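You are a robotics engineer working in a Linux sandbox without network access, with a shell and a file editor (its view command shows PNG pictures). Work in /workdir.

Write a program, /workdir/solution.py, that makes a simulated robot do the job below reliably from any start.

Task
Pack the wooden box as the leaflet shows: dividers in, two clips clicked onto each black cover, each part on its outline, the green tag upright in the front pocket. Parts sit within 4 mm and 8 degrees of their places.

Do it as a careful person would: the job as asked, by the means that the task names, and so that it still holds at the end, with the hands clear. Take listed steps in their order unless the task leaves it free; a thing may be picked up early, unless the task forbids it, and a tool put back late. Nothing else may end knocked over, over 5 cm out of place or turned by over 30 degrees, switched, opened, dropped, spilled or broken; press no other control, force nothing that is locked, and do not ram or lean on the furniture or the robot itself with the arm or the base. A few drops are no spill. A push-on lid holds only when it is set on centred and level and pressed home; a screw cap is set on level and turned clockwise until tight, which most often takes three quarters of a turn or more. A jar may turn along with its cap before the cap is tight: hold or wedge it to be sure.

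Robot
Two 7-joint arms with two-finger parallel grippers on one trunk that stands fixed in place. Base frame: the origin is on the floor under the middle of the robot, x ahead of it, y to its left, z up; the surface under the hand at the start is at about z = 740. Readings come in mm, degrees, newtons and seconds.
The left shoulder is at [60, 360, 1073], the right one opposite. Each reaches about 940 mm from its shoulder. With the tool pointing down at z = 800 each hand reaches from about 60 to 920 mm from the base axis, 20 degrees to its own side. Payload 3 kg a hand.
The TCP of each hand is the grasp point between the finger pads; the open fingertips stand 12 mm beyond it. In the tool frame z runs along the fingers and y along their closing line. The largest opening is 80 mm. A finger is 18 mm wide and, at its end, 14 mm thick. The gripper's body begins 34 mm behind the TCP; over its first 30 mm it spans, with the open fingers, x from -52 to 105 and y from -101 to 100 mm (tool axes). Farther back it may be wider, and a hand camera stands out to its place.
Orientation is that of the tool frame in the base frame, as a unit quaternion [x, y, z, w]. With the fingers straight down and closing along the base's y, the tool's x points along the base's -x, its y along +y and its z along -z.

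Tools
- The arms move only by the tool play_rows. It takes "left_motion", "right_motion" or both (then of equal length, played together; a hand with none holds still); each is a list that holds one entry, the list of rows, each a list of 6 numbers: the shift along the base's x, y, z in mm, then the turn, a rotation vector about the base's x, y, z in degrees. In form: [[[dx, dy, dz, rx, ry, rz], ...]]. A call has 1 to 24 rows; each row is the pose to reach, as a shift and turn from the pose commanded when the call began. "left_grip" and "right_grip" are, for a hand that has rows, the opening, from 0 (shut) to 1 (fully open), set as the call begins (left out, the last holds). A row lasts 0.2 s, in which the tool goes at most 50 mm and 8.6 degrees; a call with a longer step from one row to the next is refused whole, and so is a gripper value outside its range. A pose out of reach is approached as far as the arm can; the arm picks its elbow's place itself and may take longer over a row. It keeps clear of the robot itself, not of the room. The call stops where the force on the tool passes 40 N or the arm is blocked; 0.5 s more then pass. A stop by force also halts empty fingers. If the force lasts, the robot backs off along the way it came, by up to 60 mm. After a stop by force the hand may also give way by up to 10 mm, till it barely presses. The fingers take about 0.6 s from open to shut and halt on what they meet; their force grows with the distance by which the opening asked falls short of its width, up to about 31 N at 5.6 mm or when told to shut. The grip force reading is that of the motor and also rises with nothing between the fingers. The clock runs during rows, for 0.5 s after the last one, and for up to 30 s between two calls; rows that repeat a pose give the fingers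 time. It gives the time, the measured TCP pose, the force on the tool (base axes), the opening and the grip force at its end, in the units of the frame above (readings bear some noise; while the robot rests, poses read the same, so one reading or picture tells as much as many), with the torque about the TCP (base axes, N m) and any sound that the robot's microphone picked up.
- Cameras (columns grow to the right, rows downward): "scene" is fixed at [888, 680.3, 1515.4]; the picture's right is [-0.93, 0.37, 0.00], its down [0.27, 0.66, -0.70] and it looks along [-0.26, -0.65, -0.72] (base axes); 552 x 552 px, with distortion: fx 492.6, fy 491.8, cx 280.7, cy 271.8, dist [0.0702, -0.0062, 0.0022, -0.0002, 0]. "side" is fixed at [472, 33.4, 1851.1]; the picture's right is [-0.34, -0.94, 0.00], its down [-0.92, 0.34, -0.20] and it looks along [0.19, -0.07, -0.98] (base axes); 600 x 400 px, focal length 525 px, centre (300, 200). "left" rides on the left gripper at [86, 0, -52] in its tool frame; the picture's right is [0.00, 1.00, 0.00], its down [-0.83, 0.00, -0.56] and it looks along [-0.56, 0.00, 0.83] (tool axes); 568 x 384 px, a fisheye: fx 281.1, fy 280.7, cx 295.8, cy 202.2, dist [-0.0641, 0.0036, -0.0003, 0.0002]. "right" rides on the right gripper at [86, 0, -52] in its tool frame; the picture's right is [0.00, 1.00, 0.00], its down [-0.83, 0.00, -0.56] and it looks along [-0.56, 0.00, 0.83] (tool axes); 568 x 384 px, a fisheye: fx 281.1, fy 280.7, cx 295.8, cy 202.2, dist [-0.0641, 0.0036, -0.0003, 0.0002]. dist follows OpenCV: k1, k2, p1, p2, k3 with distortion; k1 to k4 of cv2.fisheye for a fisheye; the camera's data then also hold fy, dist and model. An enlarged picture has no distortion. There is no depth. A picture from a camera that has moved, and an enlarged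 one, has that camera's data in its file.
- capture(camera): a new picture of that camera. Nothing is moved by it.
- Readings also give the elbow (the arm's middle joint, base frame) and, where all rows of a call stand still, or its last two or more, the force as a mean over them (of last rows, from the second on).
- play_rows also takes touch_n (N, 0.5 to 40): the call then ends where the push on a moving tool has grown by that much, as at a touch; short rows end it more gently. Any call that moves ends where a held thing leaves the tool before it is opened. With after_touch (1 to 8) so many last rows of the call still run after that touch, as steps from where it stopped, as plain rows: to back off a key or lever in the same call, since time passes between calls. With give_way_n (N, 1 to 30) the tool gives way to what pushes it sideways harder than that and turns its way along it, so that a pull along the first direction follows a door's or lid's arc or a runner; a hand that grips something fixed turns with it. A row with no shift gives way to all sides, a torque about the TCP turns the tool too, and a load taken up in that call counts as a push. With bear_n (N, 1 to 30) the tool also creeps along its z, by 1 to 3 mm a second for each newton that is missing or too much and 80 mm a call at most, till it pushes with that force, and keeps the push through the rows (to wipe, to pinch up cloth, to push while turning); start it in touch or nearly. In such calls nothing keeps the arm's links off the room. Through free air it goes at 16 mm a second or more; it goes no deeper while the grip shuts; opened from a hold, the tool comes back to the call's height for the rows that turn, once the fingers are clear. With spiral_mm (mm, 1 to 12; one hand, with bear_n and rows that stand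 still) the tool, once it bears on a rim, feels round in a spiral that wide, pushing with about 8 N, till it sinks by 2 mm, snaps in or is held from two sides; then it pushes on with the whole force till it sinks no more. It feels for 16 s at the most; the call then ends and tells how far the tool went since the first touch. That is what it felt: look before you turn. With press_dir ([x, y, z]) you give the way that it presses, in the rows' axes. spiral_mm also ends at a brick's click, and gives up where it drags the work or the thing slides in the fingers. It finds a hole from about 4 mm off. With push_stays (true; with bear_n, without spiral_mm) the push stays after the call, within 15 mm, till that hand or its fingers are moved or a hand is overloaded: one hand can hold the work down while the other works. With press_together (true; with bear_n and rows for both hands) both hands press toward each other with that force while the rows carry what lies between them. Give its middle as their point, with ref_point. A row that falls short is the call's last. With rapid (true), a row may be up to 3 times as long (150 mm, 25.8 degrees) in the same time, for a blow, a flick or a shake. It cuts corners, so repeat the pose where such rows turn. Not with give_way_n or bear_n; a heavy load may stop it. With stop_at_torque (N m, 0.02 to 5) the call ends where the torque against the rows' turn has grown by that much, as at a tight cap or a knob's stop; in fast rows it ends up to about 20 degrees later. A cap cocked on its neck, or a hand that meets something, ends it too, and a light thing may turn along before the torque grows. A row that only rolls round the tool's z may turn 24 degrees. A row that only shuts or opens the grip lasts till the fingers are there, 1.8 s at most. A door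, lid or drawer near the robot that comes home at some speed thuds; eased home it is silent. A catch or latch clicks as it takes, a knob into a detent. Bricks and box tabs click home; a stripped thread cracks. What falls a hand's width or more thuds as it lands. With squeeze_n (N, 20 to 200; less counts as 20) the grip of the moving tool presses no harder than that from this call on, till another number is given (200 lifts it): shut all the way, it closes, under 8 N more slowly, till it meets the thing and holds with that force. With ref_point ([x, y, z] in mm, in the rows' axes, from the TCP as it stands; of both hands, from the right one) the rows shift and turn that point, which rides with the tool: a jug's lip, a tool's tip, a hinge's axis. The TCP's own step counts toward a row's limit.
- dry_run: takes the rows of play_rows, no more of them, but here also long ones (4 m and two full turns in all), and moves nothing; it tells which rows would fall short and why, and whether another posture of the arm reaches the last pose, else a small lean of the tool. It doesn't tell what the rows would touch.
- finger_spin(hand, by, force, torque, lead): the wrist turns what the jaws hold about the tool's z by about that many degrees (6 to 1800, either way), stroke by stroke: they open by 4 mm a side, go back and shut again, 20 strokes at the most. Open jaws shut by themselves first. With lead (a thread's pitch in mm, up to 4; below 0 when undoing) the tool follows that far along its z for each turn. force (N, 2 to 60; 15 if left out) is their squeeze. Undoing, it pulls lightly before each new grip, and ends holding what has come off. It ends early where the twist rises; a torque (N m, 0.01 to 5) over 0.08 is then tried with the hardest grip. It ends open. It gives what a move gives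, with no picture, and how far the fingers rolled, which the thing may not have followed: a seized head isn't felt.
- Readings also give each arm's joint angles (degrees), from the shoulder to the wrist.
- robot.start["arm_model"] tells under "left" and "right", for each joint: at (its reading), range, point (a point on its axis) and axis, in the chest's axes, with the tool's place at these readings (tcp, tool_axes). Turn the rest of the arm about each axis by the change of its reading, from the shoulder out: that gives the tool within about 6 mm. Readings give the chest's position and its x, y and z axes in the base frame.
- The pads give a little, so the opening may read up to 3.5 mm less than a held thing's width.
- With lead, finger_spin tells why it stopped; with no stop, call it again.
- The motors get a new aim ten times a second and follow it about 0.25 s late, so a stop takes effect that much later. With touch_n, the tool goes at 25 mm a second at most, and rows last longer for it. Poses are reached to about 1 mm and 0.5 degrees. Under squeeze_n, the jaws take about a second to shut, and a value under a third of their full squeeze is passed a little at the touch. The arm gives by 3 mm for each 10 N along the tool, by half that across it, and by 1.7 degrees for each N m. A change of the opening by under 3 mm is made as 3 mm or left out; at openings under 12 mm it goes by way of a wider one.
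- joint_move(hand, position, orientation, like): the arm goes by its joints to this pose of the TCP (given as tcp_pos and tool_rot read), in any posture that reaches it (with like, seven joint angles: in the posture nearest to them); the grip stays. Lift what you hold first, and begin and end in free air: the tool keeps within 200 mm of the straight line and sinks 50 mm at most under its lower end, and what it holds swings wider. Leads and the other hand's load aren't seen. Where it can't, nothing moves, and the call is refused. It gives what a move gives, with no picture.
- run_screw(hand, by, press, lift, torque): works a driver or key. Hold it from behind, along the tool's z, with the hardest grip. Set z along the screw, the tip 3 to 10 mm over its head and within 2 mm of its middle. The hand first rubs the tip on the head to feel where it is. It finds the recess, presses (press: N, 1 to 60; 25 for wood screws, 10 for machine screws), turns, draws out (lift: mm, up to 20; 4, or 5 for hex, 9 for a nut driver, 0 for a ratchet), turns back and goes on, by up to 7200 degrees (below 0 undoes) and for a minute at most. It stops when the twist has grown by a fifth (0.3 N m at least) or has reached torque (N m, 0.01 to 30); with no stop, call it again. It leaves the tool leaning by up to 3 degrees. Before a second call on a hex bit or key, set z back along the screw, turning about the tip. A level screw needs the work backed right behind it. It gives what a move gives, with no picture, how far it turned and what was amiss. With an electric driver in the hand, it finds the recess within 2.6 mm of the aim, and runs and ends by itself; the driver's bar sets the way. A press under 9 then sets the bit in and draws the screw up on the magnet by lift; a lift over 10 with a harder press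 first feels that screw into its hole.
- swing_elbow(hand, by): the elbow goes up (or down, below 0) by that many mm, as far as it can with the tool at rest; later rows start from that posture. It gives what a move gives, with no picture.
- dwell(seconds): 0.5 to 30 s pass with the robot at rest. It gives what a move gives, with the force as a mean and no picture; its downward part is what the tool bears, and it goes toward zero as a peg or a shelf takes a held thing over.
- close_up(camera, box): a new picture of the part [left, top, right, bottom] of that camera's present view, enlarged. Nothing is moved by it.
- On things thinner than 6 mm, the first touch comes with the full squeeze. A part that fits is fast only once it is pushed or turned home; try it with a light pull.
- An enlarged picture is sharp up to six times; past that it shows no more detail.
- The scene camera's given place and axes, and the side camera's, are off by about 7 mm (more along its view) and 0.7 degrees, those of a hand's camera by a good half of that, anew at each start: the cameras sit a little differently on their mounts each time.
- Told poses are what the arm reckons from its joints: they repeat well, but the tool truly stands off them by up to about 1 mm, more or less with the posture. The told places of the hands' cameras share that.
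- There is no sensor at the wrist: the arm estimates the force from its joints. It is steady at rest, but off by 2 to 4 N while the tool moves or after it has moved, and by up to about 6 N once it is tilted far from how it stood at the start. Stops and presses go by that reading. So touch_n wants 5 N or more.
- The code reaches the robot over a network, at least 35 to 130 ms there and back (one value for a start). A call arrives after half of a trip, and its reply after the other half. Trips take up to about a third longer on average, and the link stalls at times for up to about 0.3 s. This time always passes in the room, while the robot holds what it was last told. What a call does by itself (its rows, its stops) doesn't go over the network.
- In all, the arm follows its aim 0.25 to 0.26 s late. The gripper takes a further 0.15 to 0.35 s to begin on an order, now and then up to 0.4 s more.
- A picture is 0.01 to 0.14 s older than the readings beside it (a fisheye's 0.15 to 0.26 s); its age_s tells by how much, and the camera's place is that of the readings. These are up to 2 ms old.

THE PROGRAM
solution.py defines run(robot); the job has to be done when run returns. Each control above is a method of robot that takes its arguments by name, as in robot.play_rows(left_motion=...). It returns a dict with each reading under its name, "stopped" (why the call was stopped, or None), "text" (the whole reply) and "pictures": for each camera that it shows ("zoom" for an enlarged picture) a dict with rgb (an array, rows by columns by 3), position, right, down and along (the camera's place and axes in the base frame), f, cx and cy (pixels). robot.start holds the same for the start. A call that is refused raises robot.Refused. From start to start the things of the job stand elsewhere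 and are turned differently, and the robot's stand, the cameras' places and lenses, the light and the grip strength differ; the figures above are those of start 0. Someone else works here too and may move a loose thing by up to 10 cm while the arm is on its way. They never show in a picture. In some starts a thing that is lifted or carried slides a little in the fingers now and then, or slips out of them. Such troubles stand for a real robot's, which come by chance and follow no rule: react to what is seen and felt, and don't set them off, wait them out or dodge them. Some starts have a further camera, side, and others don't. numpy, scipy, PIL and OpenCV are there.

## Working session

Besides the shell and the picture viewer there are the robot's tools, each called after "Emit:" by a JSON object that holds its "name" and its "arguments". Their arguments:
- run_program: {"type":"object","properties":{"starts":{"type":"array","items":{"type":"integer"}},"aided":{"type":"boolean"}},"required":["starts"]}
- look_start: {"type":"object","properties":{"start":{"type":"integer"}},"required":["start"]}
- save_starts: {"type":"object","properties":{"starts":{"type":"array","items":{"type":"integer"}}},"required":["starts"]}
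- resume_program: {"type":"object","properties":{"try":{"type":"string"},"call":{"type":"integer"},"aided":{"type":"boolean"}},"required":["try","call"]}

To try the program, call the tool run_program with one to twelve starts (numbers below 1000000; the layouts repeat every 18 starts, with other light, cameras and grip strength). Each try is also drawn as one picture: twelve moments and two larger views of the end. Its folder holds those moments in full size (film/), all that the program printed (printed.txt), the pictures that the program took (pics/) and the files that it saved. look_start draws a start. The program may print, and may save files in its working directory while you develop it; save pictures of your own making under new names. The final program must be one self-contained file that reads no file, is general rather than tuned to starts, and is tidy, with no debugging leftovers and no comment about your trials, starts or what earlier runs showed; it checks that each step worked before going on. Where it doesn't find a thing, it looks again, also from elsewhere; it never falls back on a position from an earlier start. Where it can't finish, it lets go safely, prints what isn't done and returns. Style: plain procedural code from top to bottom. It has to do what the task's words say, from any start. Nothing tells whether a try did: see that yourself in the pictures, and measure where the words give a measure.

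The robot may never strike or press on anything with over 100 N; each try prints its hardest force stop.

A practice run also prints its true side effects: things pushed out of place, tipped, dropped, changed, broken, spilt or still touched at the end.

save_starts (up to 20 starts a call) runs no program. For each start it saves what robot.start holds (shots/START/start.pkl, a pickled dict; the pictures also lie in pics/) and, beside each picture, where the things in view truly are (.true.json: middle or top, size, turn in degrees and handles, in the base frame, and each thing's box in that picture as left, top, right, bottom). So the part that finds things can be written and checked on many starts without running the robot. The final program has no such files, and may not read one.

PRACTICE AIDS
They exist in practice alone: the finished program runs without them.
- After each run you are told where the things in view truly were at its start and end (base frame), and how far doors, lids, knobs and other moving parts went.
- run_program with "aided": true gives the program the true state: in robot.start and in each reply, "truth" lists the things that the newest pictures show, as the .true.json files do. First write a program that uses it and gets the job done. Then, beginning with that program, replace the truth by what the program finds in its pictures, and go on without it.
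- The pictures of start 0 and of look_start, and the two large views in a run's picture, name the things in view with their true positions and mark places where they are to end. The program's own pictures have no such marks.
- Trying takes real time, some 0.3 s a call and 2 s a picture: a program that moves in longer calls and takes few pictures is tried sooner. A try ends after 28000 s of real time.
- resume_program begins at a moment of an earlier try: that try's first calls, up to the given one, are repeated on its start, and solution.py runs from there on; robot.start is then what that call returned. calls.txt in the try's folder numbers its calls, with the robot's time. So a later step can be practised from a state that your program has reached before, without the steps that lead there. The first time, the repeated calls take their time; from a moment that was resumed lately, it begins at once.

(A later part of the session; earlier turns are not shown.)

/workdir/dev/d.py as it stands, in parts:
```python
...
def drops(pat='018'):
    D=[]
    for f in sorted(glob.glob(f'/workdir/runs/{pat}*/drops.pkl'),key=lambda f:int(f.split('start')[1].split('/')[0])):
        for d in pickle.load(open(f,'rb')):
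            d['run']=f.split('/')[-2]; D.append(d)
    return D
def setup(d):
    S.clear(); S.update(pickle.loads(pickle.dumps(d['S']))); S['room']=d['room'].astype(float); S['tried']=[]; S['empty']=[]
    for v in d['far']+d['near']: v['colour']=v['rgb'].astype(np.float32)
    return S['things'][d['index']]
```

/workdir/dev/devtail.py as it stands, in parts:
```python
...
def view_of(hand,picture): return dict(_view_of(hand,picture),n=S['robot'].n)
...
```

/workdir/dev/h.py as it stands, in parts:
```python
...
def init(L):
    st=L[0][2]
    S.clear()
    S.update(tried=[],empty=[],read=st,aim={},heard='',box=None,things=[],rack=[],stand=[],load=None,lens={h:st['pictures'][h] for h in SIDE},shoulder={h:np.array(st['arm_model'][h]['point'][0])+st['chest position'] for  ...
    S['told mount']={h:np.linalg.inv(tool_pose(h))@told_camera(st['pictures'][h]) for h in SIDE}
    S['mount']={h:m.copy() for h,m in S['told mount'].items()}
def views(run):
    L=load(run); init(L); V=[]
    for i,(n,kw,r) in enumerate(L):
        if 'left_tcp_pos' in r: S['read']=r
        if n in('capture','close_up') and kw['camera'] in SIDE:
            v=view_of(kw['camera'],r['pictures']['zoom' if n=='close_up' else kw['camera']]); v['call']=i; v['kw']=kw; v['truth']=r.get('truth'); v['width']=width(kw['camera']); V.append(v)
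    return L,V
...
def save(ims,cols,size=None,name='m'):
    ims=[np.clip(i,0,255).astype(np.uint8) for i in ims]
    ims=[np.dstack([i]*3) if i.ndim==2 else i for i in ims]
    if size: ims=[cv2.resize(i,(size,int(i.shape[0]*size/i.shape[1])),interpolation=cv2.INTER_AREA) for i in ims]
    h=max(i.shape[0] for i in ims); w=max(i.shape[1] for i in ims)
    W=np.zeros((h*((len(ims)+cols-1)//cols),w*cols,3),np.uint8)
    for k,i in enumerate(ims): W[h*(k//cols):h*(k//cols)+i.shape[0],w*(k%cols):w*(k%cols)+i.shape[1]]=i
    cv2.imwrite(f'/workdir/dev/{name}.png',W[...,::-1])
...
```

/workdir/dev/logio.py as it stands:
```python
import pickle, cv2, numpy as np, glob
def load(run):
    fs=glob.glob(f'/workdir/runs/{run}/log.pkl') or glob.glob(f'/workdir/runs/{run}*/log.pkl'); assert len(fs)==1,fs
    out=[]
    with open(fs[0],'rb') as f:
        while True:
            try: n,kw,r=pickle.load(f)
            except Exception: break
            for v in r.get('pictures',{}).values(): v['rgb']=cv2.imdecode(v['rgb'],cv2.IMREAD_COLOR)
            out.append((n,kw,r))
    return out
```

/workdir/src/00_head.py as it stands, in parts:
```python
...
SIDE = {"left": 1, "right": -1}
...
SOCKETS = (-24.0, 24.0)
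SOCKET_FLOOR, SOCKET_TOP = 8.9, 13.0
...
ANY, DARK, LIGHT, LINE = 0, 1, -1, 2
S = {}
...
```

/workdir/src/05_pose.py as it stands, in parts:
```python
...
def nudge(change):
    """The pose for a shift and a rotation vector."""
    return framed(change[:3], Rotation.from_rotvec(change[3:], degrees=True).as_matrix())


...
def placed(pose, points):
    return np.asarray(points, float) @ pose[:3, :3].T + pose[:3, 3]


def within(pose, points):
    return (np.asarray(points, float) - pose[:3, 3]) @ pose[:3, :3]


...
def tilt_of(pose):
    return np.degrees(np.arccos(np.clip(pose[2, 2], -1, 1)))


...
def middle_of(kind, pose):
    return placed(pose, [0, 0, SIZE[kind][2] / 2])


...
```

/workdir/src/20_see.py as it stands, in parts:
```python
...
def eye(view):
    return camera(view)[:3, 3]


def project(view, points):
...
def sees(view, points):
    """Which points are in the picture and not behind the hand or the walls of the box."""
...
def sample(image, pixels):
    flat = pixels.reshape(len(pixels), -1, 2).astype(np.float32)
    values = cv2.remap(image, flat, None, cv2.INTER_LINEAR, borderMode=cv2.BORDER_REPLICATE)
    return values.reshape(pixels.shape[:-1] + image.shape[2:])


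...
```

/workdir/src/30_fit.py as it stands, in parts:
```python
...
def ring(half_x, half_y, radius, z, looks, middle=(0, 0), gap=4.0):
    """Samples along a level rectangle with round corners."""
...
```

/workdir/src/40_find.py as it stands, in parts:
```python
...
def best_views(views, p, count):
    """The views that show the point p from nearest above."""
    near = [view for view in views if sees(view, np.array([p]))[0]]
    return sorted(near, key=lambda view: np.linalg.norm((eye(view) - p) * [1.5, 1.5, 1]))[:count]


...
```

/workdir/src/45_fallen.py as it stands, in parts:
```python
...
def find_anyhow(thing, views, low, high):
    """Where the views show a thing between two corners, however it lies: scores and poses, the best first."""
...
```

```bash
cd /workdir/dev; cat h.py d.py t10.py rs.py x9.py build.py; cat nj.sh
```

```text
import sys,glob,time
sys.path.insert(0,'/workdir/dev')
from logio import load
import numpy as np
np.set_printoptions(precision=2,suppress=True,linewidth=200)
for f in sorted(glob.glob('/workdir/src/*.py')): exec(compile(open(f).read(),f,'exec'))
def init(L):
    st=L[0][2]
    S.clear()
    S.update(tried=[],empty=[],read=st,aim={},heard='',box=None,things=[],rack=[],stand=[],load=None,lens={h:st['pictures'][h] for h in SIDE},shoulder={h:np.array(st['arm_model'][h]['point'][0])+st['chest position'] for h in SIDE})
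    S['told mount']={h:np.linalg.inv(tool_pose(h))@told_camera(st['pictures'][h]) for h in SIDE}
    S['mount']={h:m.copy() for h,m in S['told mount'].items()}
def views(run):
    L=load(run); init(L); V=[]
    for i,(n,kw,r) in enumerate(L):
        if 'left_tcp_pos' in r: S['read']=r
        if n in('capture','close_up') and kw['camera'] in SIDE:
            v=view_of(kw['camera'],r['pictures']['zoom' if n=='close_up' else kw['camera']]); v['call']=i; v['kw']=kw; v['truth']=r.get('truth'); v['width']=width(kw['camera']); V.append(v)
    return L,V
def truth(run):
    import json
    s=int(run.split('start')[1])%18; T={}
    for f in glob.glob(f'/workdir/shots/{s}/pics/*.true.json'):
        for t in json.load(open(f))['things']: T[(t['name'],tuple(t['centre']))]=t
    return list(T.values())
def save(ims,cols,size=None,name='m'):
    ims=[np.clip(i,0,255).astype(np.uint8) for i in ims]
    ims=[np.dstack([i]*3) if i.ndim==2 else i for i in ims]
    if size: ims=[cv2.resize(i,(size,int(i.shape[0]*size/i.shape[1])),interpolation=cv2.INTER_AREA) for i in ims]
    h=max(i.shape[0] for i in ims); w=max(i.shape[1] for i in ims)
    W=np.zeros((h*((len(ims)+cols-1)//cols),w*cols,3),np.uint8)
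    for k,i in enumerate(ims): W[h*(k//cols):h*(k//cols)+i.shape[0],w*(k%cols):w*(k%cols)+i.shape[1]]=i
    cv2.imwrite(f'/workdir/dev/{name}.png',W[...,::-1])
RUNS=['012_start%d'%s for s in(1,2,3,4,5,6,8,11,14,16)]

def draw(view,kind,pose,im=None,col=(255,0,0),k=1):
    if im is None: im=cv2.resize(view['rgb'],None,fx=k,fy=k,interpolation=cv2.INTER_CUBIC)
    e=edges_of(kind,pose,eye(view)); P=placed(pose,e[:,:3]); P=P[sees(view,P)]
    for u in project(view,P): cv2.circle(im,tuple(np.rint(((u+0.5)*k-0.5)*16).astype(int).tolist()),12,col,-1,cv2.LINE_AA,4)
    return im
def crop(view,im,p,span,k=1,size=300):
    u=project(view,p)*k; r=view['f']*span/2/np.linalg.norm(eye(view)-p)*k
    M=np.array([[2*r/size,0,u[0]-r],[0,2*r/size,u[1]-r]])
    return cv2.warpAffine(im,M,(size,size),flags=cv2.INTER_LINEAR|cv2.WARP_INVERSE_MAP)
NAMES={'wooden set box':'box','long divider':'long','short divider':'short','green lot tag':'tag','black trim cover':'cover','grey pull cup':'cup','silver switch bezel':'bezel','white cover clip':'clip'}
def tpose(t):
    k=NAMES.get(t['name'])
    if k=='box': return pose_at([*t['centre'][:2],750],t['yaw'])@pose_at([0,4.5,0])
    return pose_at([*t['centre'][:2],t['foot_top_z'][0]],t['yaw'])
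def six(P): return np.r_[P[:3,3],Rotation.from_matrix(P[:3,:3]).as_rotvec(degrees=True)]
def plot(curves,w=1400,h=380,step=1):
    im=np.full((h,w,3),255,np.uint8); X=np.concatenate([c[0] for c in curves]); Y=np.concatenate([c[1] for c in curves])
    fx=lambda x:(x-X.min())/(np.ptp(X))*(w-40)+20; fy=lambda y:h-25-(y-Y.min())/np.ptp(Y)*(h-35)
    for t in np.arange(np.ceil(X.min()),X.max(),step):
        cv2.line(im,(int(fx(t)),0),(int(fx(t)),h-20),(220,220,220)); cv2.putText(im,'%g'%t,(int(fx(t))-8,h-5),0,0.35,(0,0,0))
    cols=[(200,0,0),(0,150,0),(0,0,220),(200,120,0),(150,0,150),(0,150,150),(0,0,0)]
    for k,(x,y) in enumerate(curves): cv2.polylines(im,[np.c_[fx(x),fy(y)].astype(np.int32)],False,cols[k%7],1,cv2.LINE_AA)
    return im
import pickle
note=lambda *a,**k:None
def fits(run,kinds=None):
    L=load(run); init(L); out=[]; f=open(f'/workdir/runs/{run}/fits.pkl','rb')
    while True:
        try: d=pickle.load(f)
        except EOFError: break
        if kinds and d['kind'] not in kinds: continue
        n,kw,r=L[d['n']]
        if n not in('capture','close_up'): continue
        pic=r['pictures']['zoom' if n=='close_up' else kw['camera']]
        d['view']=dict(pic,hand=d['hand'],tool=d['tool'],blocks=d['blocks'],colour=pic['rgb'].astype(np.float32)); d['run']=run; out.append(d)
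    return out
def refit(d,pose=None,spread=None,search=True):
    S.update(d['S']); S['mount']=dict(S['mount'])
    return align(d['kind'],d['pose'] if pose is None else pose,[d['view']],d['spread'] if spread is None else spread,d['frame'],search=search)
def rect(d,pose,z,half=(30,56),pitch=0.2):
    S.update(d['S']); g=grid(-np.array(half),half,pitch); v=d['view']
    im=sample(v['colour'],project(v,placed(pose,np.dstack([g,np.full(g.shape[:2],z)]))))
    im=np.ascontiguousarray((255*(im/255)**0.7).astype(np.uint8))
    e=edges_of(d['kind'],pose,eye(v)); e=e[np.abs(e[:,2]-z)<1.1]
    for u in (e[:,:2]+half)/pitch: cv2.circle(im,tuple(np.rint(u*16).astype(int).tolist()),14,(255,0,0),-1,cv2.LINE_AA,4)
    return im
def fits_t(run,kinds=None):
    """fits with the true pose of the nearest thing of that kind"""
    F=fits(run,kinds); L=load(run)
    for d in F:
        T=[t for t in (L[d['n']][2].get('truth') or []) if NAMES.get(t['name'])==d['kind']]
        if T:
            t=min(T,key=lambda t:np.linalg.norm(np.array(t['centre'][:2])-d['out'][0][:2,3])); d['t']=t; d['true']=tpose(t)
    return [d for d in F if 'true' in d]
def err(d,pose):
    """error of the thing's middle in the tool's x,y and base z; yaw"""
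    k=d['kind']; mid=placed(pose,[0,0,SIZE[k][2]/2]) if k!='box' else pose[:3,3]; tm=np.array(d['t']['centre']) if k!='box' else d['true'][:3,3]
    e=mid-tm; return np.r_[e@d['tool'][:3,:2],e[2],wrap(yaw_of(pose)-d['t']['yaw'],180) if k!='clip' else 0]
from h import *
def drops(pat='018'):
    D=[]
    for f in sorted(glob.glob(f'/workdir/runs/{pat}*/drops.pkl'),key=lambda f:int(f.split('start')[1].split('/')[0])):
        for d in pickle.load(open(f,'rb')):
            d['run']=f.split('/')[-2]; D.append(d)
    return D
def setup(d):
    S.clear(); S.update(pickle.loads(pickle.dumps(d['S']))); S['room']=d['room'].astype(float); S['tried']=[]; S['empty']=[]
    for v in d['far']+d['near']: v['colour']=v['rgb'].astype(np.float32)
    return S['things'][d['index']]
from d import *
import h,d as dm
from multiprocessing import Pool
D=drops('018')+drops('029')
def one(i):
    d=D[i]; thing=setup(d); k=d['kind']; c=np.array(d['t']['centre']); t0=time.time(); out='%d %s tilt %d z %d:'%(i,k,d['t']['tilt'],c[2]); log=[]
    h.note=lambda *a,**kw: log.append(' '.join(str(np.round(x,2)) if isinstance(x,(float,np.ndarray)) else str(x) for x in a[1:]))
    p=d['p'][:2]; p=c[:2]+np.clip(p-c[:2],-140,140)
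    res={}
    for name,V,m,r in(('far',d['far'],p,170),('near',d['near'],c[:2]+4,20)):
        if len(sys.argv)>2 and name not in sys.argv[2]: continue
        F=h.find_anyhow(thing,V,m-r,m+r); res[name]=F
        E=[np.linalg.norm(middle_of(k,P)-c) for q,P in F]
        rank=[j for j,e in enumerate(E) if e<20]
        out+=' %s rank %s'%(name,rank[:1])+(' q%.2f e%.1f tilt%d'%(F[rank[0]][0],E[rank[0]],tilt_of(F[rank[0]][1])) if rank else '')
        wrong=[q for (q,P),e in zip(F,E) if e>=20 or abs(tilt_of(P)-d['t']['tilt'])>25]
        out+=' wrong %.2f |'%max(wrong,default=0)
        bad=not F or E[0]>(20 if name=='far' else 3) or (name=='near' and (abs(tilt_of(F[0][1])-d['t']['tilt'])>8 or F[0][0]<0.55))
        if bad: out+='BAD'
    if 'v' in sys.argv[-1]: out+=' true '+str(c)+'\n  '+'\n  '.join(log)
    return out+' %.0fs'%(time.time()-t0),res
if __name__=='__main__':
    cv2.setNumThreads(1)
    I=eval(sys.argv[1]); R={}
    with Pool(2) as P:
        for i,(o,res) in zip(I,P.imap(one,I)):
            R[i]=res
            if 'BAD' in o or len(I)<25: print(o,flush=True)
    pickle.dump(R,open('/tmp/res.pkl','wb'))
# rs.py index : build a resume of drop <index> of the 029 set
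from d import *
import os,re
D=drops('018')+drops('029'); i=int(sys.argv[1]); d=D[i]; run=d['run']; j=[k for k,x in enumerate(D) if x['run']==run].index(i)
call=d['near'][-1]['n']; st=max(int(f[-8:-4]) for f in glob.glob(f'/workdir/runs/{run}/state*.pkl') if int(f[-8:-4])<call)
os.system(f'cd /workdir; python dev/build.py exp dev/x9.py {run} {st}')
s=open('/workdir/solution.py').read().replace('_DROP=None',f'_DROP={j}'); open('/workdir/solution.py','w').write(s+(open(sys.argv[2]).read() if len(sys.argv)>2 else '')); print(run,call,d['kind'],d['t']['tilt'])

_CAP=500; _DROP=None
def steps_left():
    return [s for s in range(len(STEPS)) if STEPS[s][0] in _KINDS+DIVIDERS and all(t['step']!=s for t in S['things'])]
_search=search
def search(thing,views,low,high,best):
    r=_search(thing,views,low,high,best); k=thing['kind']
    T=[t for t in S['robot'].truth or [] if k in t['name']]
    if T:
        p=middle_of(k,thing['pose']); t=min(T,key=lambda t:np.linalg.norm(p-t['centre']))
        note('  truth',r,k,np.array(t['centre']),'err',p-t['centre'],'tilt',t['tilt'],tilt_of(thing['pose']),'box',within(S['box'],p))
    return r
_work=work
def work():
    global _KINDS
    d=_pickle.load(open(_RESUME[1].replace('lens','drops'),'rb'))[_DROP]
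    S.update(d['S']); S['read']=S['robot'].start; S['aim']={h:tool_pose(h) for h in SIDE}; S['load']=None
    cur=S['things'][d['index']]; _KINDS=(cur['kind'],); cur['pose']=pose_at(d['p'])
    S['things']=[t for t in S['things'] if t['kind'] not in('clip','tag')]+[t for t in S['things'] if t['kind'] in('clip','tag')]
    for t in [cur]+[t for t in S['things'] if t is not cur and t['step'] is None and t['kind'] in('cover','bezel') and (t['pose'][2,3]>TABLE+1 or tilt_of(t['pose'])>5)]:
        if any(t is u for u in S['things']): look_again(d['hand'],t)
    _work()
import glob,sys,re,ast
src=''.join(open(f).read() for f in sorted(glob.glob('/workdir/src/*.py')))
if len(sys.argv)>1 and sys.argv[1]=='final':
    tree=ast.parse(src); lines=src.split('\n'); drop=set()
    for n in ast.walk(tree):
        if isinstance(n,ast.If) and not n.orelse and all(isinstance(b,ast.Expr) and isinstance(b.value,ast.Call) and getattr(b.value.func,'id','')=='note' for b in n.body): drop|=set(range(n.lineno-1,n.end_lineno))
        if isinstance(n,ast.Expr) and isinstance(n.value,ast.Call) and getattr(n.value.func,'id','')=='note': drop|=set(range(n.lineno-1,n.end_lineno))
    src='\n'.join(l for i,l in enumerate(lines) if i not in drop)
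else:
    src+=open('/workdir/dev/rec.py').read()+open('/workdir/dev/devtail.py').read()
    if sys.argv[1:2]==['exp']: src+=open(sys.argv[2]).read(); del sys.argv[1:3]
    if len(sys.argv)>2:
        d='/workdir/runs/'+sys.argv[1]; src=src.replace('_RESUME=None','_RESUME=%r'%((d+'/state%04d.pkl'%int(sys.argv[2]),d+'/lens.pkl'),))
ast.parse(src); open('/workdir/solution.py','w').write(src); print(len(src.split('\n')),'lines')
#!/bin/bash
# only the recovery story of a run: nj.sh run from to
/workdir/dev/nt.sh $1 ${2:-0} ${3:-99999} ${4:-135} | grep -v "anyhow\|way up\|calibrated\| things \|FOUND\|straighten\|LOST" | awk '
/ put / {if ($5<2.8&&$5>-1.5&&$7==0) next}
/ take / {if ($5<2.5 && $6>1) next}
/ felt / {if ($3<1.5&&$3>-1.5&&NF==4) next}
/ pressed / {if ($0~/snap/) next}
/ in hand / {s=$0; gsub(/[][]/,"",s); split(s,a," "); if (a[5]^2+a[7]^2<6 && a[11]>0.35) next}
/ CHECK / {s=$0; gsub(/[][]/,"",s); split(s,a," "); if (a[4]^2+a[5]^2<6 && a[6]^2<4) next}
/ handover / {if ($9>2) next}
/ == job / {s=$0; gsub(/[][]/,"",s); split(s,a," "); printf "%s %s %s g%s p%s r%s (%d,%d)->(%d,%d) %s c%d\n",a[1],a[4],toupper(substr(a[5],1,1)),a[6],a[7],a[8],a[9],a[10],a[11],a[12],(a[13]=="True"?"box":a[14]=="True"?"over":"aside"),a[15]; next}
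{print}'
```

```bash
cd /workdir; ls runs/030_start8 | head -40; ls runs/030_start8/pics | wc -l; grep -v anyhow runs/030_start8/notes.txt | cut -c1-170 | head -70
```

```text
calls.txt
film
film.png
fits.pkl
lens.pkl
log.pkl
notes.txt
o0008_box.jpg
o0017_FOUND.jpg
o0035_box.jpg
o0054_FOUND.jpg
o0092_box.jpg
o0101_FOUND.jpg
o0104_measure.jpg
o0111_inhand.jpg
o0112_box.jpg
o0125_box.jpg
o0126_measure.jpg
o0154_box.jpg
o0163_FOUND.jpg
o0173_FOUND.jpg
o0176_measure.jpg
o0190_box.jpg
o0199_FOUND.jpg
o0210_FOUND.jpg
o0223_measure.jpg
o0237_box.jpg
o0246_FOUND.jpg
o0257_FOUND.jpg
o0260_measure.jpg
o0274_box.jpg
o0283_FOUND.jpg
o0289_measure.jpg
o0296_inhand.jpg
o0305_measure.jpg
o0313_box.jpg
o0322_FOUND.jpg
o0325_measure.jpg
o0339_box.jpg
o0348_FOUND.jpg
292
#8 box [0.2 0.1 0.0] 0.63 0.75
#17 FOUND cover 0.62 [815.3 -187.3 761.0] 90.00
#27   truth True cover [816.0 -187.0 761.0] err [-0.7 -0.3 0.0] tilt 90 90.00 box [197.8 -58.4 11.0]
#35 box [-0.2 -0.1 -0.1] 0.68 0.87
#54 FOUND cover 0.57 [646.9 -25.8 771.0] 90.00
#55 straighten right [-14.8, 27.1, 53.4, 98.5, -23.3, 66.6, -149.6]
#56 straightened right [-4.1, -7.1, 8.5, 129.7, 1.9, 67.4, 3.6] None
#65   truth True cover [646.0 -24.0 771.0] err [0.9 -1.8 0.0] tilt 90 90.00 box [-9.0 49.4 21.0]
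#65 == job cover right 3 0 0 [639.7 -23.6] [594.4 -272.4] False False 66.43
#74 take cover right 0.50 14.40 0.40
#82 put cover right 1.17 5.00 0
#92 box [0.2 -0.3 -0.0] 0.59 0.82
#101 FOUND cover 0.91 [598.8 -272.7 747.5] 0.00
#101   truth True cover [599.0 -273.0 747.0] err [-0.2 0.3 0.5] tilt 0 0.00 box [14.3 -200.8 -2.5]
#101 == job cover right 0 0 0 [598.8 -272.7] [534.2 -101.7] True False 8.51
#104 measure cover [0.2 0.5 0.0] 0.59 1.00 True
#108 take cover right 0.50 10.20 1.00
#111 in hand cover [0.1 0.0 0.2 -0.1 -0.1 0.0] 0.43 0.69 1.97
#112 box [0.1 0.3 -0.1] 0.67 0.47
#119 put cover right 0.23 1.50 0
#125 box [-0.1 -0.5 0.0] 0.70 0.88
#126 measure cover [-0.4 -0.4 0.1] 0.58 1.00 True
#126 CHECK cover [-0.2 -0.5 0.0] 0.12
#126 == job cover right 2 0 0 [822.3 -190.0] [686.5 -316.1] False False 75.72
#135 take cover right 0.20 14.10 0.70
#143 put cover right 0.97 0.70 0
#154 box [0.2 0.3 0.0] 0.57 0.79
#163 FOUND cover 0.65 [684.6 -315.7 746.8] 3.46
#173 FOUND cover 0.68 [684.3 -315.5 747.5] 0.00
#173   truth True cover [684.0 -316.0 747.0] err [0.3 0.5 0.5] tilt 180 0.00 box [108.5 -217.8 -2.5]
#173 == job cover right 0 0 0 [684.3 -315.5] [565.5 4.1] True False 8.68
#176 measure cover [1.1 -0.2 -0.1] 0.32 1.00 False
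#179 stop right stopped in row 9 (right hand): the force on the tool changed by as much as was asked; the commanded pose now lies on the row's line, as far along as the t
#180 stop right stopped in row 6 (right hand): the force on the tool changed by as much as was asked; the commanded pose now lies on the row's line, as far along as the t
#180 take cover right 8.00 0.00 -0.80
#190 box [-0.2 0.1 0.0] 0.56 0.77
#199 FOUND cover 0.65 [685.1 -315.8 746.9] 4.47
#200 straighten right [-49.4, 16.7, 58.4, 110.9, -15.7, 61.3, -153.1]
#201 straightened right [-1.9, -7.1, 6.3, 129.7, 1.9, 67.3, 3.5] None
#210 FOUND cover 0.68 [685.6 -315.8 747.5] 0.00
#220 == job cover right 0 0 0 [685.6 -315.8] [565.2 4.1] True False 8.68
#223 measure cover [-1.8 -0.2 0.9] 0.30 1.00 False
#226 stop right stopped in row 8 (right hand): the force on the tool changed by as much as was asked; the commanded pose now lies on the row's line, as far along as the t
#227 stop right stopped in row 8 (right hand): the force on the tool changed by as much as was asked; the commanded pose now lies on the row's line, as far along as the t
#227 take cover right 8.00 0.00 1.00
#237 box [0.2 0.1 -0.0] 0.56 0.79
#246 FOUND cover 0.70 [685.0 -315.7 747.5] 0.00
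#247 straighten right [-57.4, 21.5, 68.2, 111.0, -22.5, 62.5, -148.8]
#248 straightened right [-1.4, -7.1, 5.9, 129.7, 1.5, 67.3, 3.8] None
#257 FOUND cover 0.70 [684.9 -316.5 747.5] 0.00
#257   truth True cover [685.0 -316.0 747.0] err [-0.1 -0.5 0.5] tilt 180 0.00 box [109.5 -218.8 -2.5]
#257 == job cover right 0 0 0 [684.9 -316.5] [565.5 4.3] True False 58.68
#260 measure cover [-1.3 -0.6 0.1] 0.30 1.00 False
#263 stop right stopped in row 9 (right hand): the force on the tool changed by as much as was asked; the commanded pose now lies on the row's line, as far along as the t
#264 stop right stopped in row 6 (right hand): the force on the tool changed by as much as was asked; the commanded pose now lies on the row's line, as far along as the t
#264 take cover right 7.80 0.00 0.30
#274 box [0.0 -0.1 0.0] 0.56 0.78
#283 FOUND cover 0.71 [686.2 -315.1 747.5] 0.00
#283 == job cover right 1 0 0 [686.2 -315.1] [680.0 -315.8] False False 68.67
#284 straighten right [-53.7, 19.7, 63.9, 110.6, -20.2, 62.0, -150.1]
#285 straightened right [-1.2, -7.0, 5.7, 129.7, 1.6, 67.4, 3.8] None
#289 measure cover [-1.5 -0.6 -0.5] 0.32 1.00 False
#293 take cover right 0.00 41.30 0.80
#296 in hand cover [0.0 -1.0 0.1 0.4 0.1 0.3] 0.16 0.29 4.13
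#299 put cover right -0.10 0.80 0
#302 == job cover right 1 0 0 [680.0 -315.8] [680.0 -315.8] False False 68.66
#305 measure cover [-1.5 -0.2 -0.3] 0.32 1.00 False
#313 box [-0.1 -0.1 0.0] 0.56 0.78
#322 FOUND cover 0.67 [680.3 -315.8 747.5] 0.00
#322   truth True cover [680.0 -316.0 747.0] err [0.3 0.2 0.5] tilt 180 0.00 box [104.9 -219.2 -2.5]
```

```bash
cd /workdir/dev; cat > t30.py <<'E'
from h import *
L,V=views('030_start8')
ims=[v['rgb'] for v in V if 93<=v['call']<=101 and v['kw'].get('box')][:4]+[v['rgb'] for v in V if 155<=v['call']<=163 and v['kw'].get('box')][:4]+[v['rgb'] for v in V if 9<=v['call']<=17 and v['kw'].get('box')][:4]
save(ims,4,380)
print([ (v['call'],v['rgb'].shape) for v in V if 150<v['call']<175])
E
python t30.py
```

```text
Traceback (most recent call last):
  File "/workdir/dev/t30.py", line 2, in <module>
    L,V=views('030_start8')
        ~~~~~^^^^^^^^^^^^^^
  File "/workdir/dev/h.py", line 14, in views
    L=load(run); init(L); V=[]
                 ~~~~^^^
  File "/workdir/dev/h.py", line 10, in init
    S.update(tried=[],empty=[],read=st,aim={},heard='',box=None,things=[],rack=[],stand=[],load=None,lens={h:st['pictures'][h] for h in SIDE},shoulder={h:np.array(st['arm_model'][h]['point'][0])+st['chest position'] for h in SIDE})
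                                                                                                             ~~~~~~~~~~~~~~^^^
KeyError: 'left'
```

View /workdir/dev/m.png

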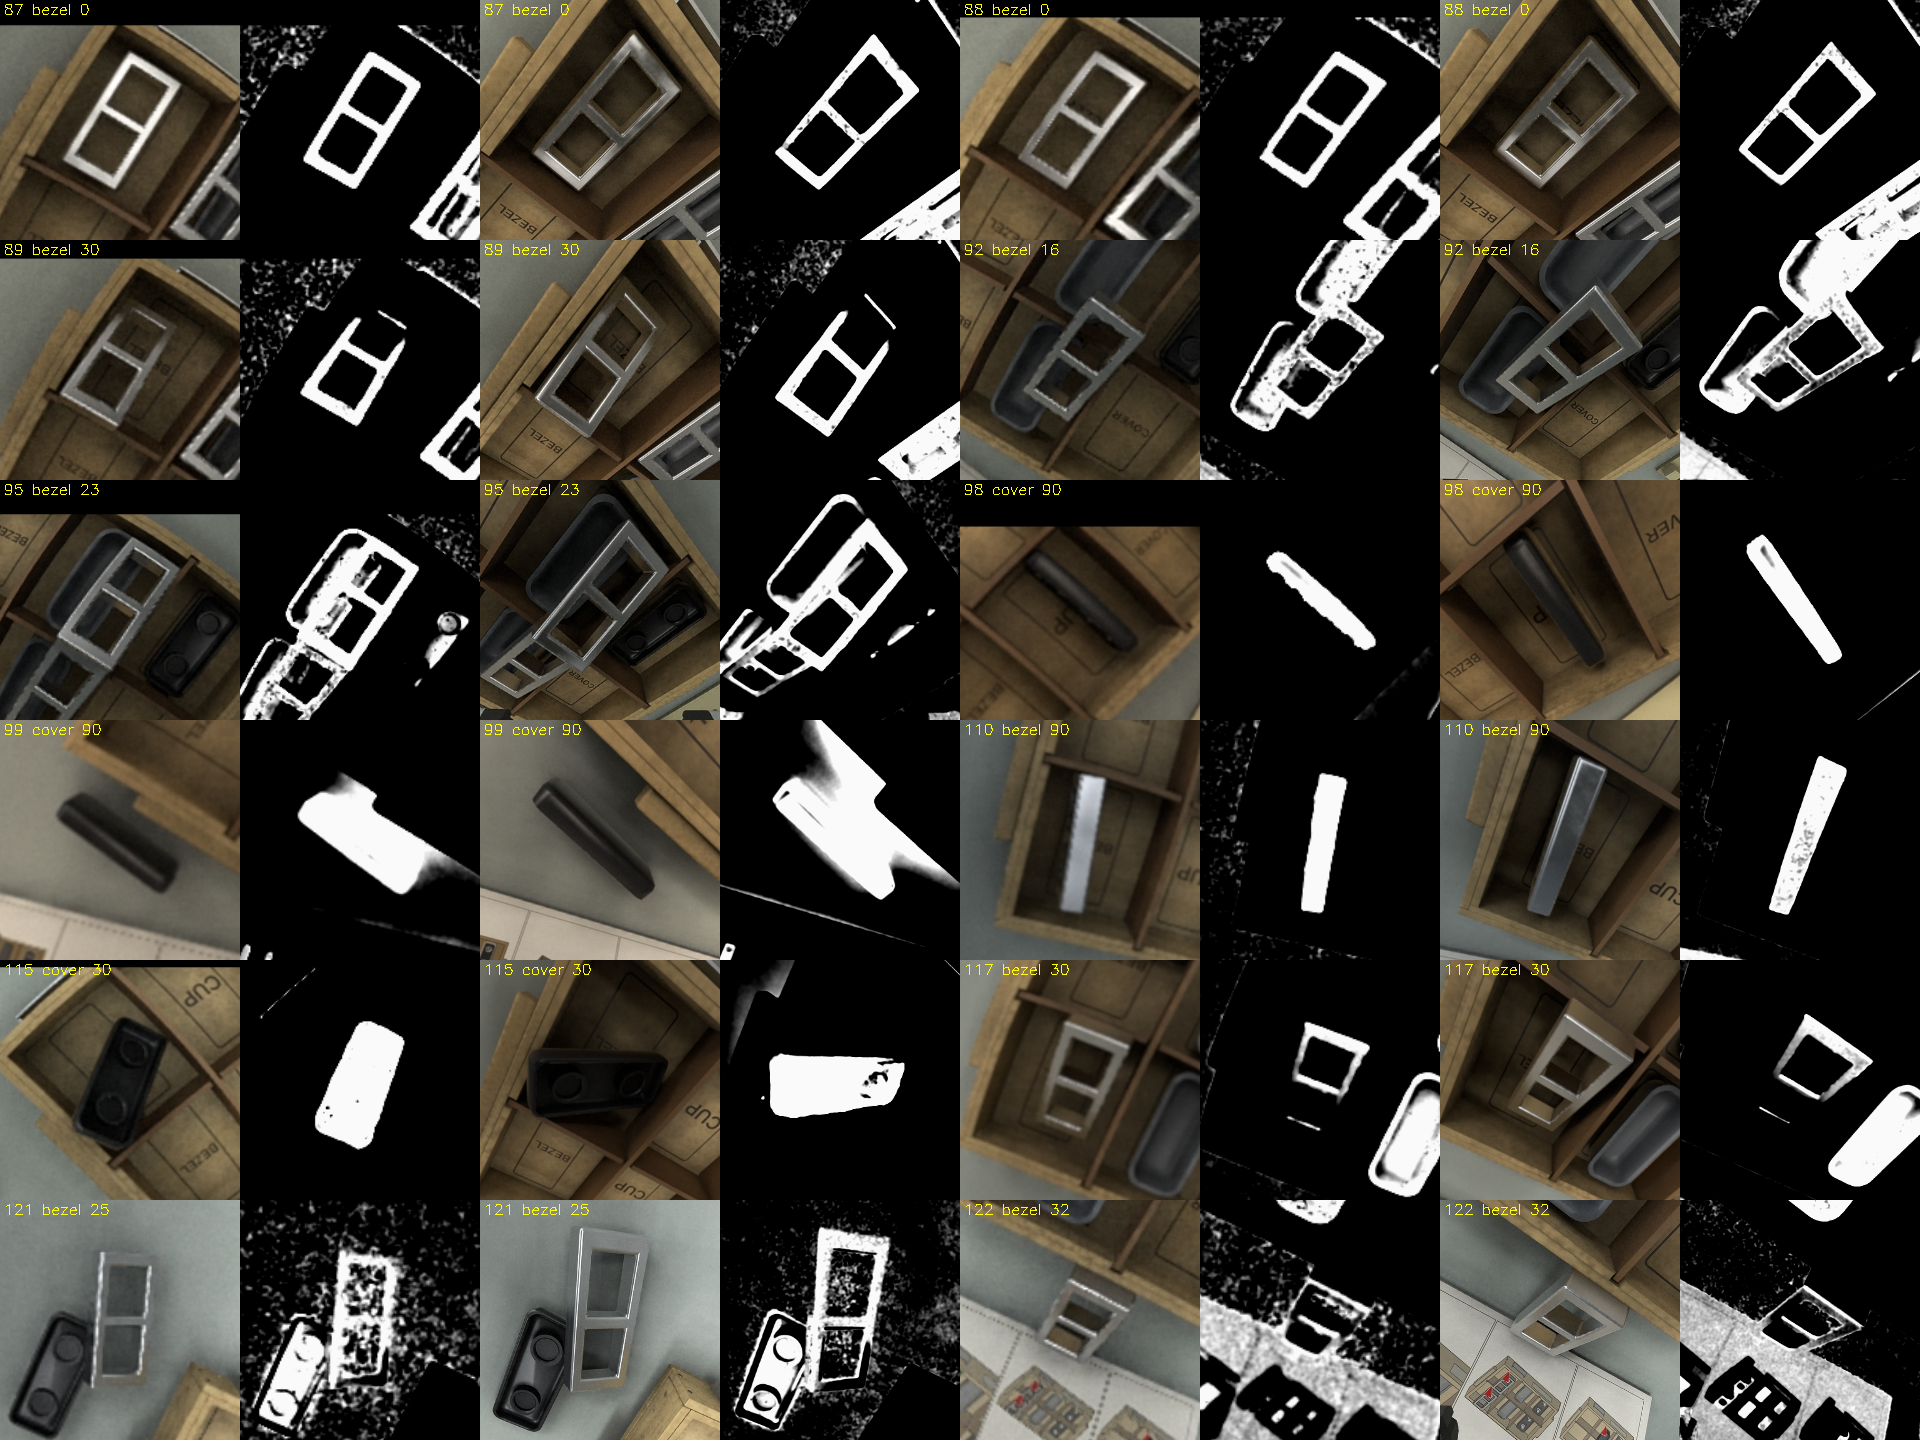

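```bash
cd /workdir/dev; cat devtail.py | head -60; cat > t30.py <<'E'
from h import *
def rviews(run,base):
    init(load(base)); L=load(run); V=[]
    for i,(n,kw,r) in enumerate(L):
        if 'left_tcp_pos' in r: S['read']=r
        if n in('capture','close_up') and kw['camera'] in SIDE:
            v=view_of(kw['camera'],r['pictures']['zoom' if n=='close_up' else kw['camera']]); v['call']=i; v['kw']=kw; v['truth']=r.get('truth'); V.append(v)
    return L,V
if __name__=='__main__':
    L,V=rviews('030_start8','029_start8')
    print([v['call'] for v in V if v['kw'].get('box')])
    ims=[]
    for a,b in((93,101),(155,163),(9,17),(46,54)): ims+=[255*(v['rgb']/255)**0.7 for v in V if a<=v['call']<=b and v['kw'].get('box')][:4]
    save(ims,4,360)
E
python t30.py
```

```text
# ---- dev only
_out=[None]; _RESUME=None
def note(*a,pic=None,quiet=False):
    def f(v):
        if isinstance(v,np.ndarray): return '['+' '.join('%.1f'%x for x in v.ravel())+']'
        if isinstance(v,(float,np.floating)): return '%.2f'%v
        return str(v)
    n=getattr(S.get('robot'),'n',0)
    line='#%d '%n+' '.join(f(v) for v in a)
    if _out[0] is None: _out[0]=open('notes.txt','w')
    _out[0].write(line+'\n'); _out[0].flush()
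    if pic:
        view,kind,pose=pic; im=view['rgb'].copy(); e=edges_of(kind,pose,eye(view)); P=placed(pose,e[:,:3]); P=P[sees(view,P)]
        for u in project(view,P): cv2.circle(im,tuple(np.rint(u*16).astype(int).tolist()),14,(255,0,0),-1,cv2.LINE_AA,4)
        cv2.putText(im,line[:70],(2,26),0,0.45,(255,255,0)); cv2.imwrite('o%04d_%s.jpg'%(n,a[0].replace(' ','')),im[...,::-1])
def _snap():
    d={k:v for k,v in S.items() if k not in('robot','lens')}
    d['read']={k:v for k,v in S['read'].items() if k!='pictures'}; d['room']=d['room'].astype(np.float16)
    _pickle.dump(d,open('state%04d.pkl'%S['robot'].n,'wb'))
_pack=pack
def pack(step):
    _snap(); return _pack(step)
_align=align
def align(kind,pose,views,spread,frame=None,mount_spread=np.zeros(6),search=True):
    r=_align(kind,pose,views,spread,frame,mount_spread,search)
    if len(views)==1 and views[0].get('n')==S['robot'].n and S.get('grey'):
        _pickle.dump(dict(n=S['robot'].n,kind=kind,pose=pose,spread=spread,frame=frame,out=r,blocks=views[0]['blocks'],tool=views[0]['tool'],hand=views[0]['hand'],
            S={k:S[k] for k in('box','mount','things','grey','load')}),_fits[0]); _fits[0].flush()
    return r
_view_of=view_of
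def view_of(hand,picture): return dict(_view_of(hand,picture),n=S['robot'].n)
_run=run; _fits=[None]; _begin=begin; _survey=survey
def begin(robot):
    if not _RESUME: return _begin(robot)
    S.clear(); S.update(_pickle.load(open(_RESUME[0],'rb'))); S['room']=S['room'].astype(float); S['robot']=robot
    S['lens']=_pickle.load(open(_RESUME[1],'rb')); S['skip']=True; S.setdefault('tried',[]); S.setdefault('empty',[])
    S.setdefault('posture',{h:_pickle.load(open(_RESUME[1].replace('lens','log'),'rb'))[2][h+'_joint angles'] for h in SIDE})
def survey(*a):
    if not S.pop('skip',None): return _survey(*a)
def run(robot):
    _out[0]=None; _fits[0]=open('fits.pkl','wb')
    robot=Rec(robot)
    try: _run(robot)
    except RuntimeError as e: print(e)
    finally:
        _snap(); _pickle.dump(S['lens'],open('lens.pkl','wb'))
[11, 13, 15, 17, 21, 23, 25, 27, 38, 40, 42, 44, 48, 50, 52, 54, 59, 61, 63, 65, 95, 97, 99, 101, 104, 111, 126, 157, 159, 161, 163, 167, 169, 171, 173, 176, 193, 195, 197, 199, 204, 206, 208, 210, 214, 216, 218, 220, 223, 240, 242, 244, 246, 251, 253, 255, 257, 260, 277, 279, 281, 283, 289, 296, 305, 316, 318, 320, 322, 325, 342, 344, 346, 348, 352, 354, 356, 358, 362, 364, 366, 368, 371, 378, 390, 401, 403, 405, 407, 412, 414, 416, 418, 421, 428, 440, 451, 453, 455, 457, 462, 464, 466, 468, 471, 478, 490]
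```

View /workdir/dev/m.png

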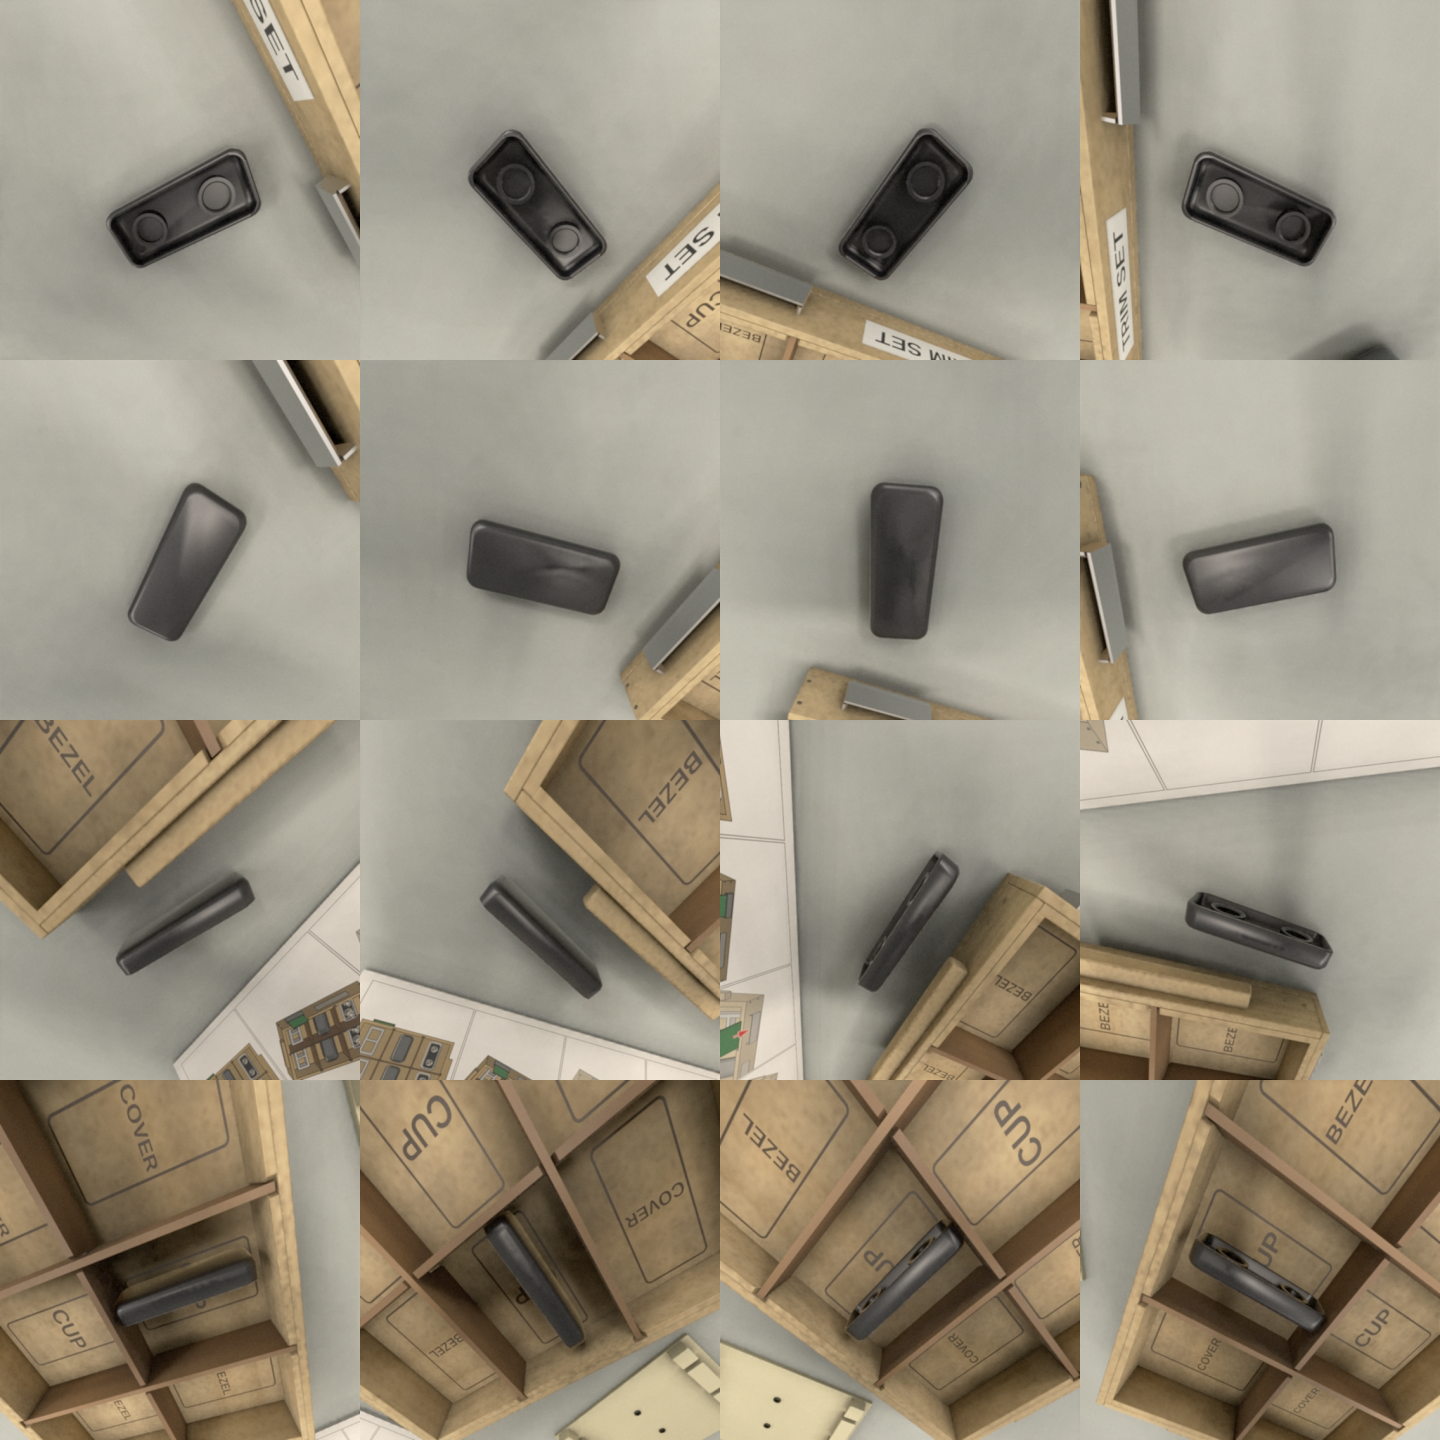

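```bash
cd /workdir/dev; cat > t31.py <<'E'
from d import *
import h
from t30 import rviews
from multiprocessing import Pool
D=drops('018')+drops('029')
def one(i):
    d=D[i]; thing=setup(d); c=np.array(d['t']['centre'])
    F=h.find_anyhow(thing,d['near'],c[:2]+4-20,c[:2]+4+20)
    G=h.find_anyhow(thing,d['far'],c[:2]+4-40,c[:2]+4+40)
    return F[:3],G[:2]
if __name__=='__main__':
    cv2.setNumThreads(1)
    I=[i for i,d in enumerate(D) if d['kind']=='cover']; print(len(I),[(i,D[i]['t']['tilt']) for i in I])
    with Pool(2) as P: R=dict(zip(I,P.map(one,I)))
    pickle.dump(R,open('/tmp/cov.pkl','wb'))
E
time python t31.py
```

```text
30 [(0, 0), (10, 28), (19, 0), (38, 0), (57, 0), (63, 0), (69, 0), (77, 1), (82, 0), (90, 0), (91, 0), (96, 0), (97, 0), (98, 90), (99, 90), (103, 0), (104, 3), (105, 0), (106, 0), (107, 1), (108, 0), (109, 0), (111, 4), (112, 3), (113, 0), (114, 0), (115, 30), (118, 0), (119, 0), (120, 0)]
Still running in the background as job /tmp/bash_jobs.1000/f3dfc8510b08 (pid 13827).
```

```bash
cd /workdir/dev; cat > t32.py <<'E'
from d import *
from t30 import rviews
import h
D=drops('018')+drops('029'); R=pickle.load(open('/tmp/cov.pkl','rb'))
def pat(pose,views):
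    out=[]
    for view in views:
        if within(pose,eye(view))[2]<25: out.append(np.nan); continue
        rings=np.array([np.vstack([ring(r,r,r,SOCKET_TOP,ANY,(0,y),gap=r/5)[:,:3] for y in SOCKETS]) for r in (6.5,7.5,8.5,9.5,10.5,11.5,12.5,13.5,14.5)])
        P=placed(pose,rings); c=np.log(sample(view['colour'],project(view,P)).mean(2)+6)
        ok=sees(view,P[4])
        if not ok.any(): out.append(np.nan); continue
        c=ndimage.uniform_filter1d(c,3,axis=1)
        out.append(np.ptp(c,axis=0)[ok].mean())
    return np.array(out)
flip=nudge([0,0,14,0,180,0])
for i,(F,G) in R.items():
    d=D[i]; setup(d); c=np.array(d['t']['centre'])
    if not F: print(i,'none'); continue
    q,P=F[0]
    print(i,d['t']['tilt'],'q%.2f e%.1f t%d'%(q,np.linalg.norm(middle_of('cover',P)-c),tilt_of(P)),pat(P,d['near']),pat(P@flip,d['near']) if tilt_of(P)>45 else '',pat(G[0][1],best_views(d['far'],c,3)) if G else '')
L,V=rviews('030_start8','029_start8'); st=pickle.load(open('/workdir/runs/030_start8/state0173.pkl','rb')); S.update(st)
P=[t for t in st['things'] if t['kind']=='cover' and t['step'] is None][0]['pose']
for a,b in((155,163),(165,173),(191,199)): print('up',pat(P,[v for v in V if a<=v['call']<=b and v['kw'].get('box')]))
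print(pat(P,best_views([v for v in V if 144<=v['call']<=154],P[:3,3],3)))
E
python t32.py
```

```text
0 0 q0.83 e0.7 t0 [1.04 0.92 1.08]  [0.6  0.63 0.73]
10 28 q0.60 e0.7 t28 [0.83 0.98 1.3 ]  [0.35 0.35 0.32]
19 0 q0.78 e0.6 t0 [1.16 1.   1.25]  [0.53 0.71 0.78]
38 0 q0.84 e0.5 t0 [0.98 1.04 1.25]  [0.43 0.73 0.76]
57 0 q0.67 e0.7 t0 [1.12 0.73 1.3 ]  [0.37 0.16 0.52]
63 0 q0.66 e0.5 t0 [0.95 1.2  1.3 ]  [0.45 0.61 0.64]
69 0 q0.84 e0.6 t0 [1.29 1.27 1.3 ]  [0.88 1.18 1.06]
77 1 q0.78 e1.4 t0 [1.08 0.94 0.99]  [0.68 0.81 0.81]
82 0 q0.76 e0.7 t0 [1.14 1.42 1.2  0.9 ]  [0.64 0.46 0.88]
90 0 q0.75 e0.8 t0 [1.38 1.11 1.29 1.42]  [0.63 1.12 1.08]
91 0 q0.74 e1.8 t6 [1.19 1.08 1.29 1.28]  [0.92 0.95 0.9 ]
96 0 q0.71 e0.4 t1 [1.03 0.94 1.05 1.17]  [nan nan nan]
97 0 q0.71 e1.6 t0 [1.55 1.61 0.79 1.31]  [0.59 0.73 0.51]
98 90 q0.48 e1.2 t89 [0.22 0.16  nan  nan] [ nan  nan 1.16 1.19] [0.27  nan  nan]
99 90 q0.65 e0.4 t89 [ nan  nan 0.34 1.06] [0.22 0.21  nan  nan] [nan nan nan]
103 0 q0.71 e0.7 t0 [1.31 0.95 0.91 1.2 ]  [nan nan nan]
104 3 q0.81 e1.2 t0 [0.95 0.97 1.09 1.24]  [0.44 0.65 0.71]
105 0 q0.74 e1.0 t0 [1.07 1.01 1.17 1.17]  [0.61 0.59 0.57]
106 0 q0.64 e0.7 t0 [0.91 0.93 1.09 1.21]  [nan nan nan]
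107 1 q0.76 e0.9 t0 [1.02 0.92 1.08 1.19]  [0.64 0.69 0.66]
108 0 q0.73 e0.8 t0 [1.03 1.03 1.03 1.05]  [0.56 0.34 0.62]
109 0 q0.68 e1.4 t0 [1.21 1.21 1.19 1.24]  [0.81 0.89 1.05]
111 4 q0.81 e0.9 t0 [1.17 1.19 0.88 1.2 ]  [0.59 0.76 0.92]
112 3 q0.81 e0.8 t0 [1.19 1.23 0.96 1.19]  [0.58 0.72]
113 0 q0.74 e1.2 t0 [1.12 0.97 1.11 1.35]  [0.57 0.67 0.82]
114 0 q0.68 e0.9 t0 [1.07 1.12 1.22 1.06]  [0.55 0.65]
115 30 q0.57 e1.0 t29 [1.01 0.99 1.07 1.08]  [0.6  0.36 0.47]
118 0 q0.89 e0.5 t0 [1.27 1.12 1.36 1.42]  [0.77 1.05 1.08]
119 0 q0.79 e0.8 t4 [1.29 1.2  1.17 1.57]  [0.68 0.97 0.99]
120 0 q0.77 e0.8 t0 [1.29 1.24 1.06 1.52]  [0.33 0.82 0.8 ]
up [0.17 0.15 0.12 0.14]
up [0.19 0.18 0.1  0.12]
up [0.18 0.14 0.11 0.12]
[0.14 0.21 0.09]
```

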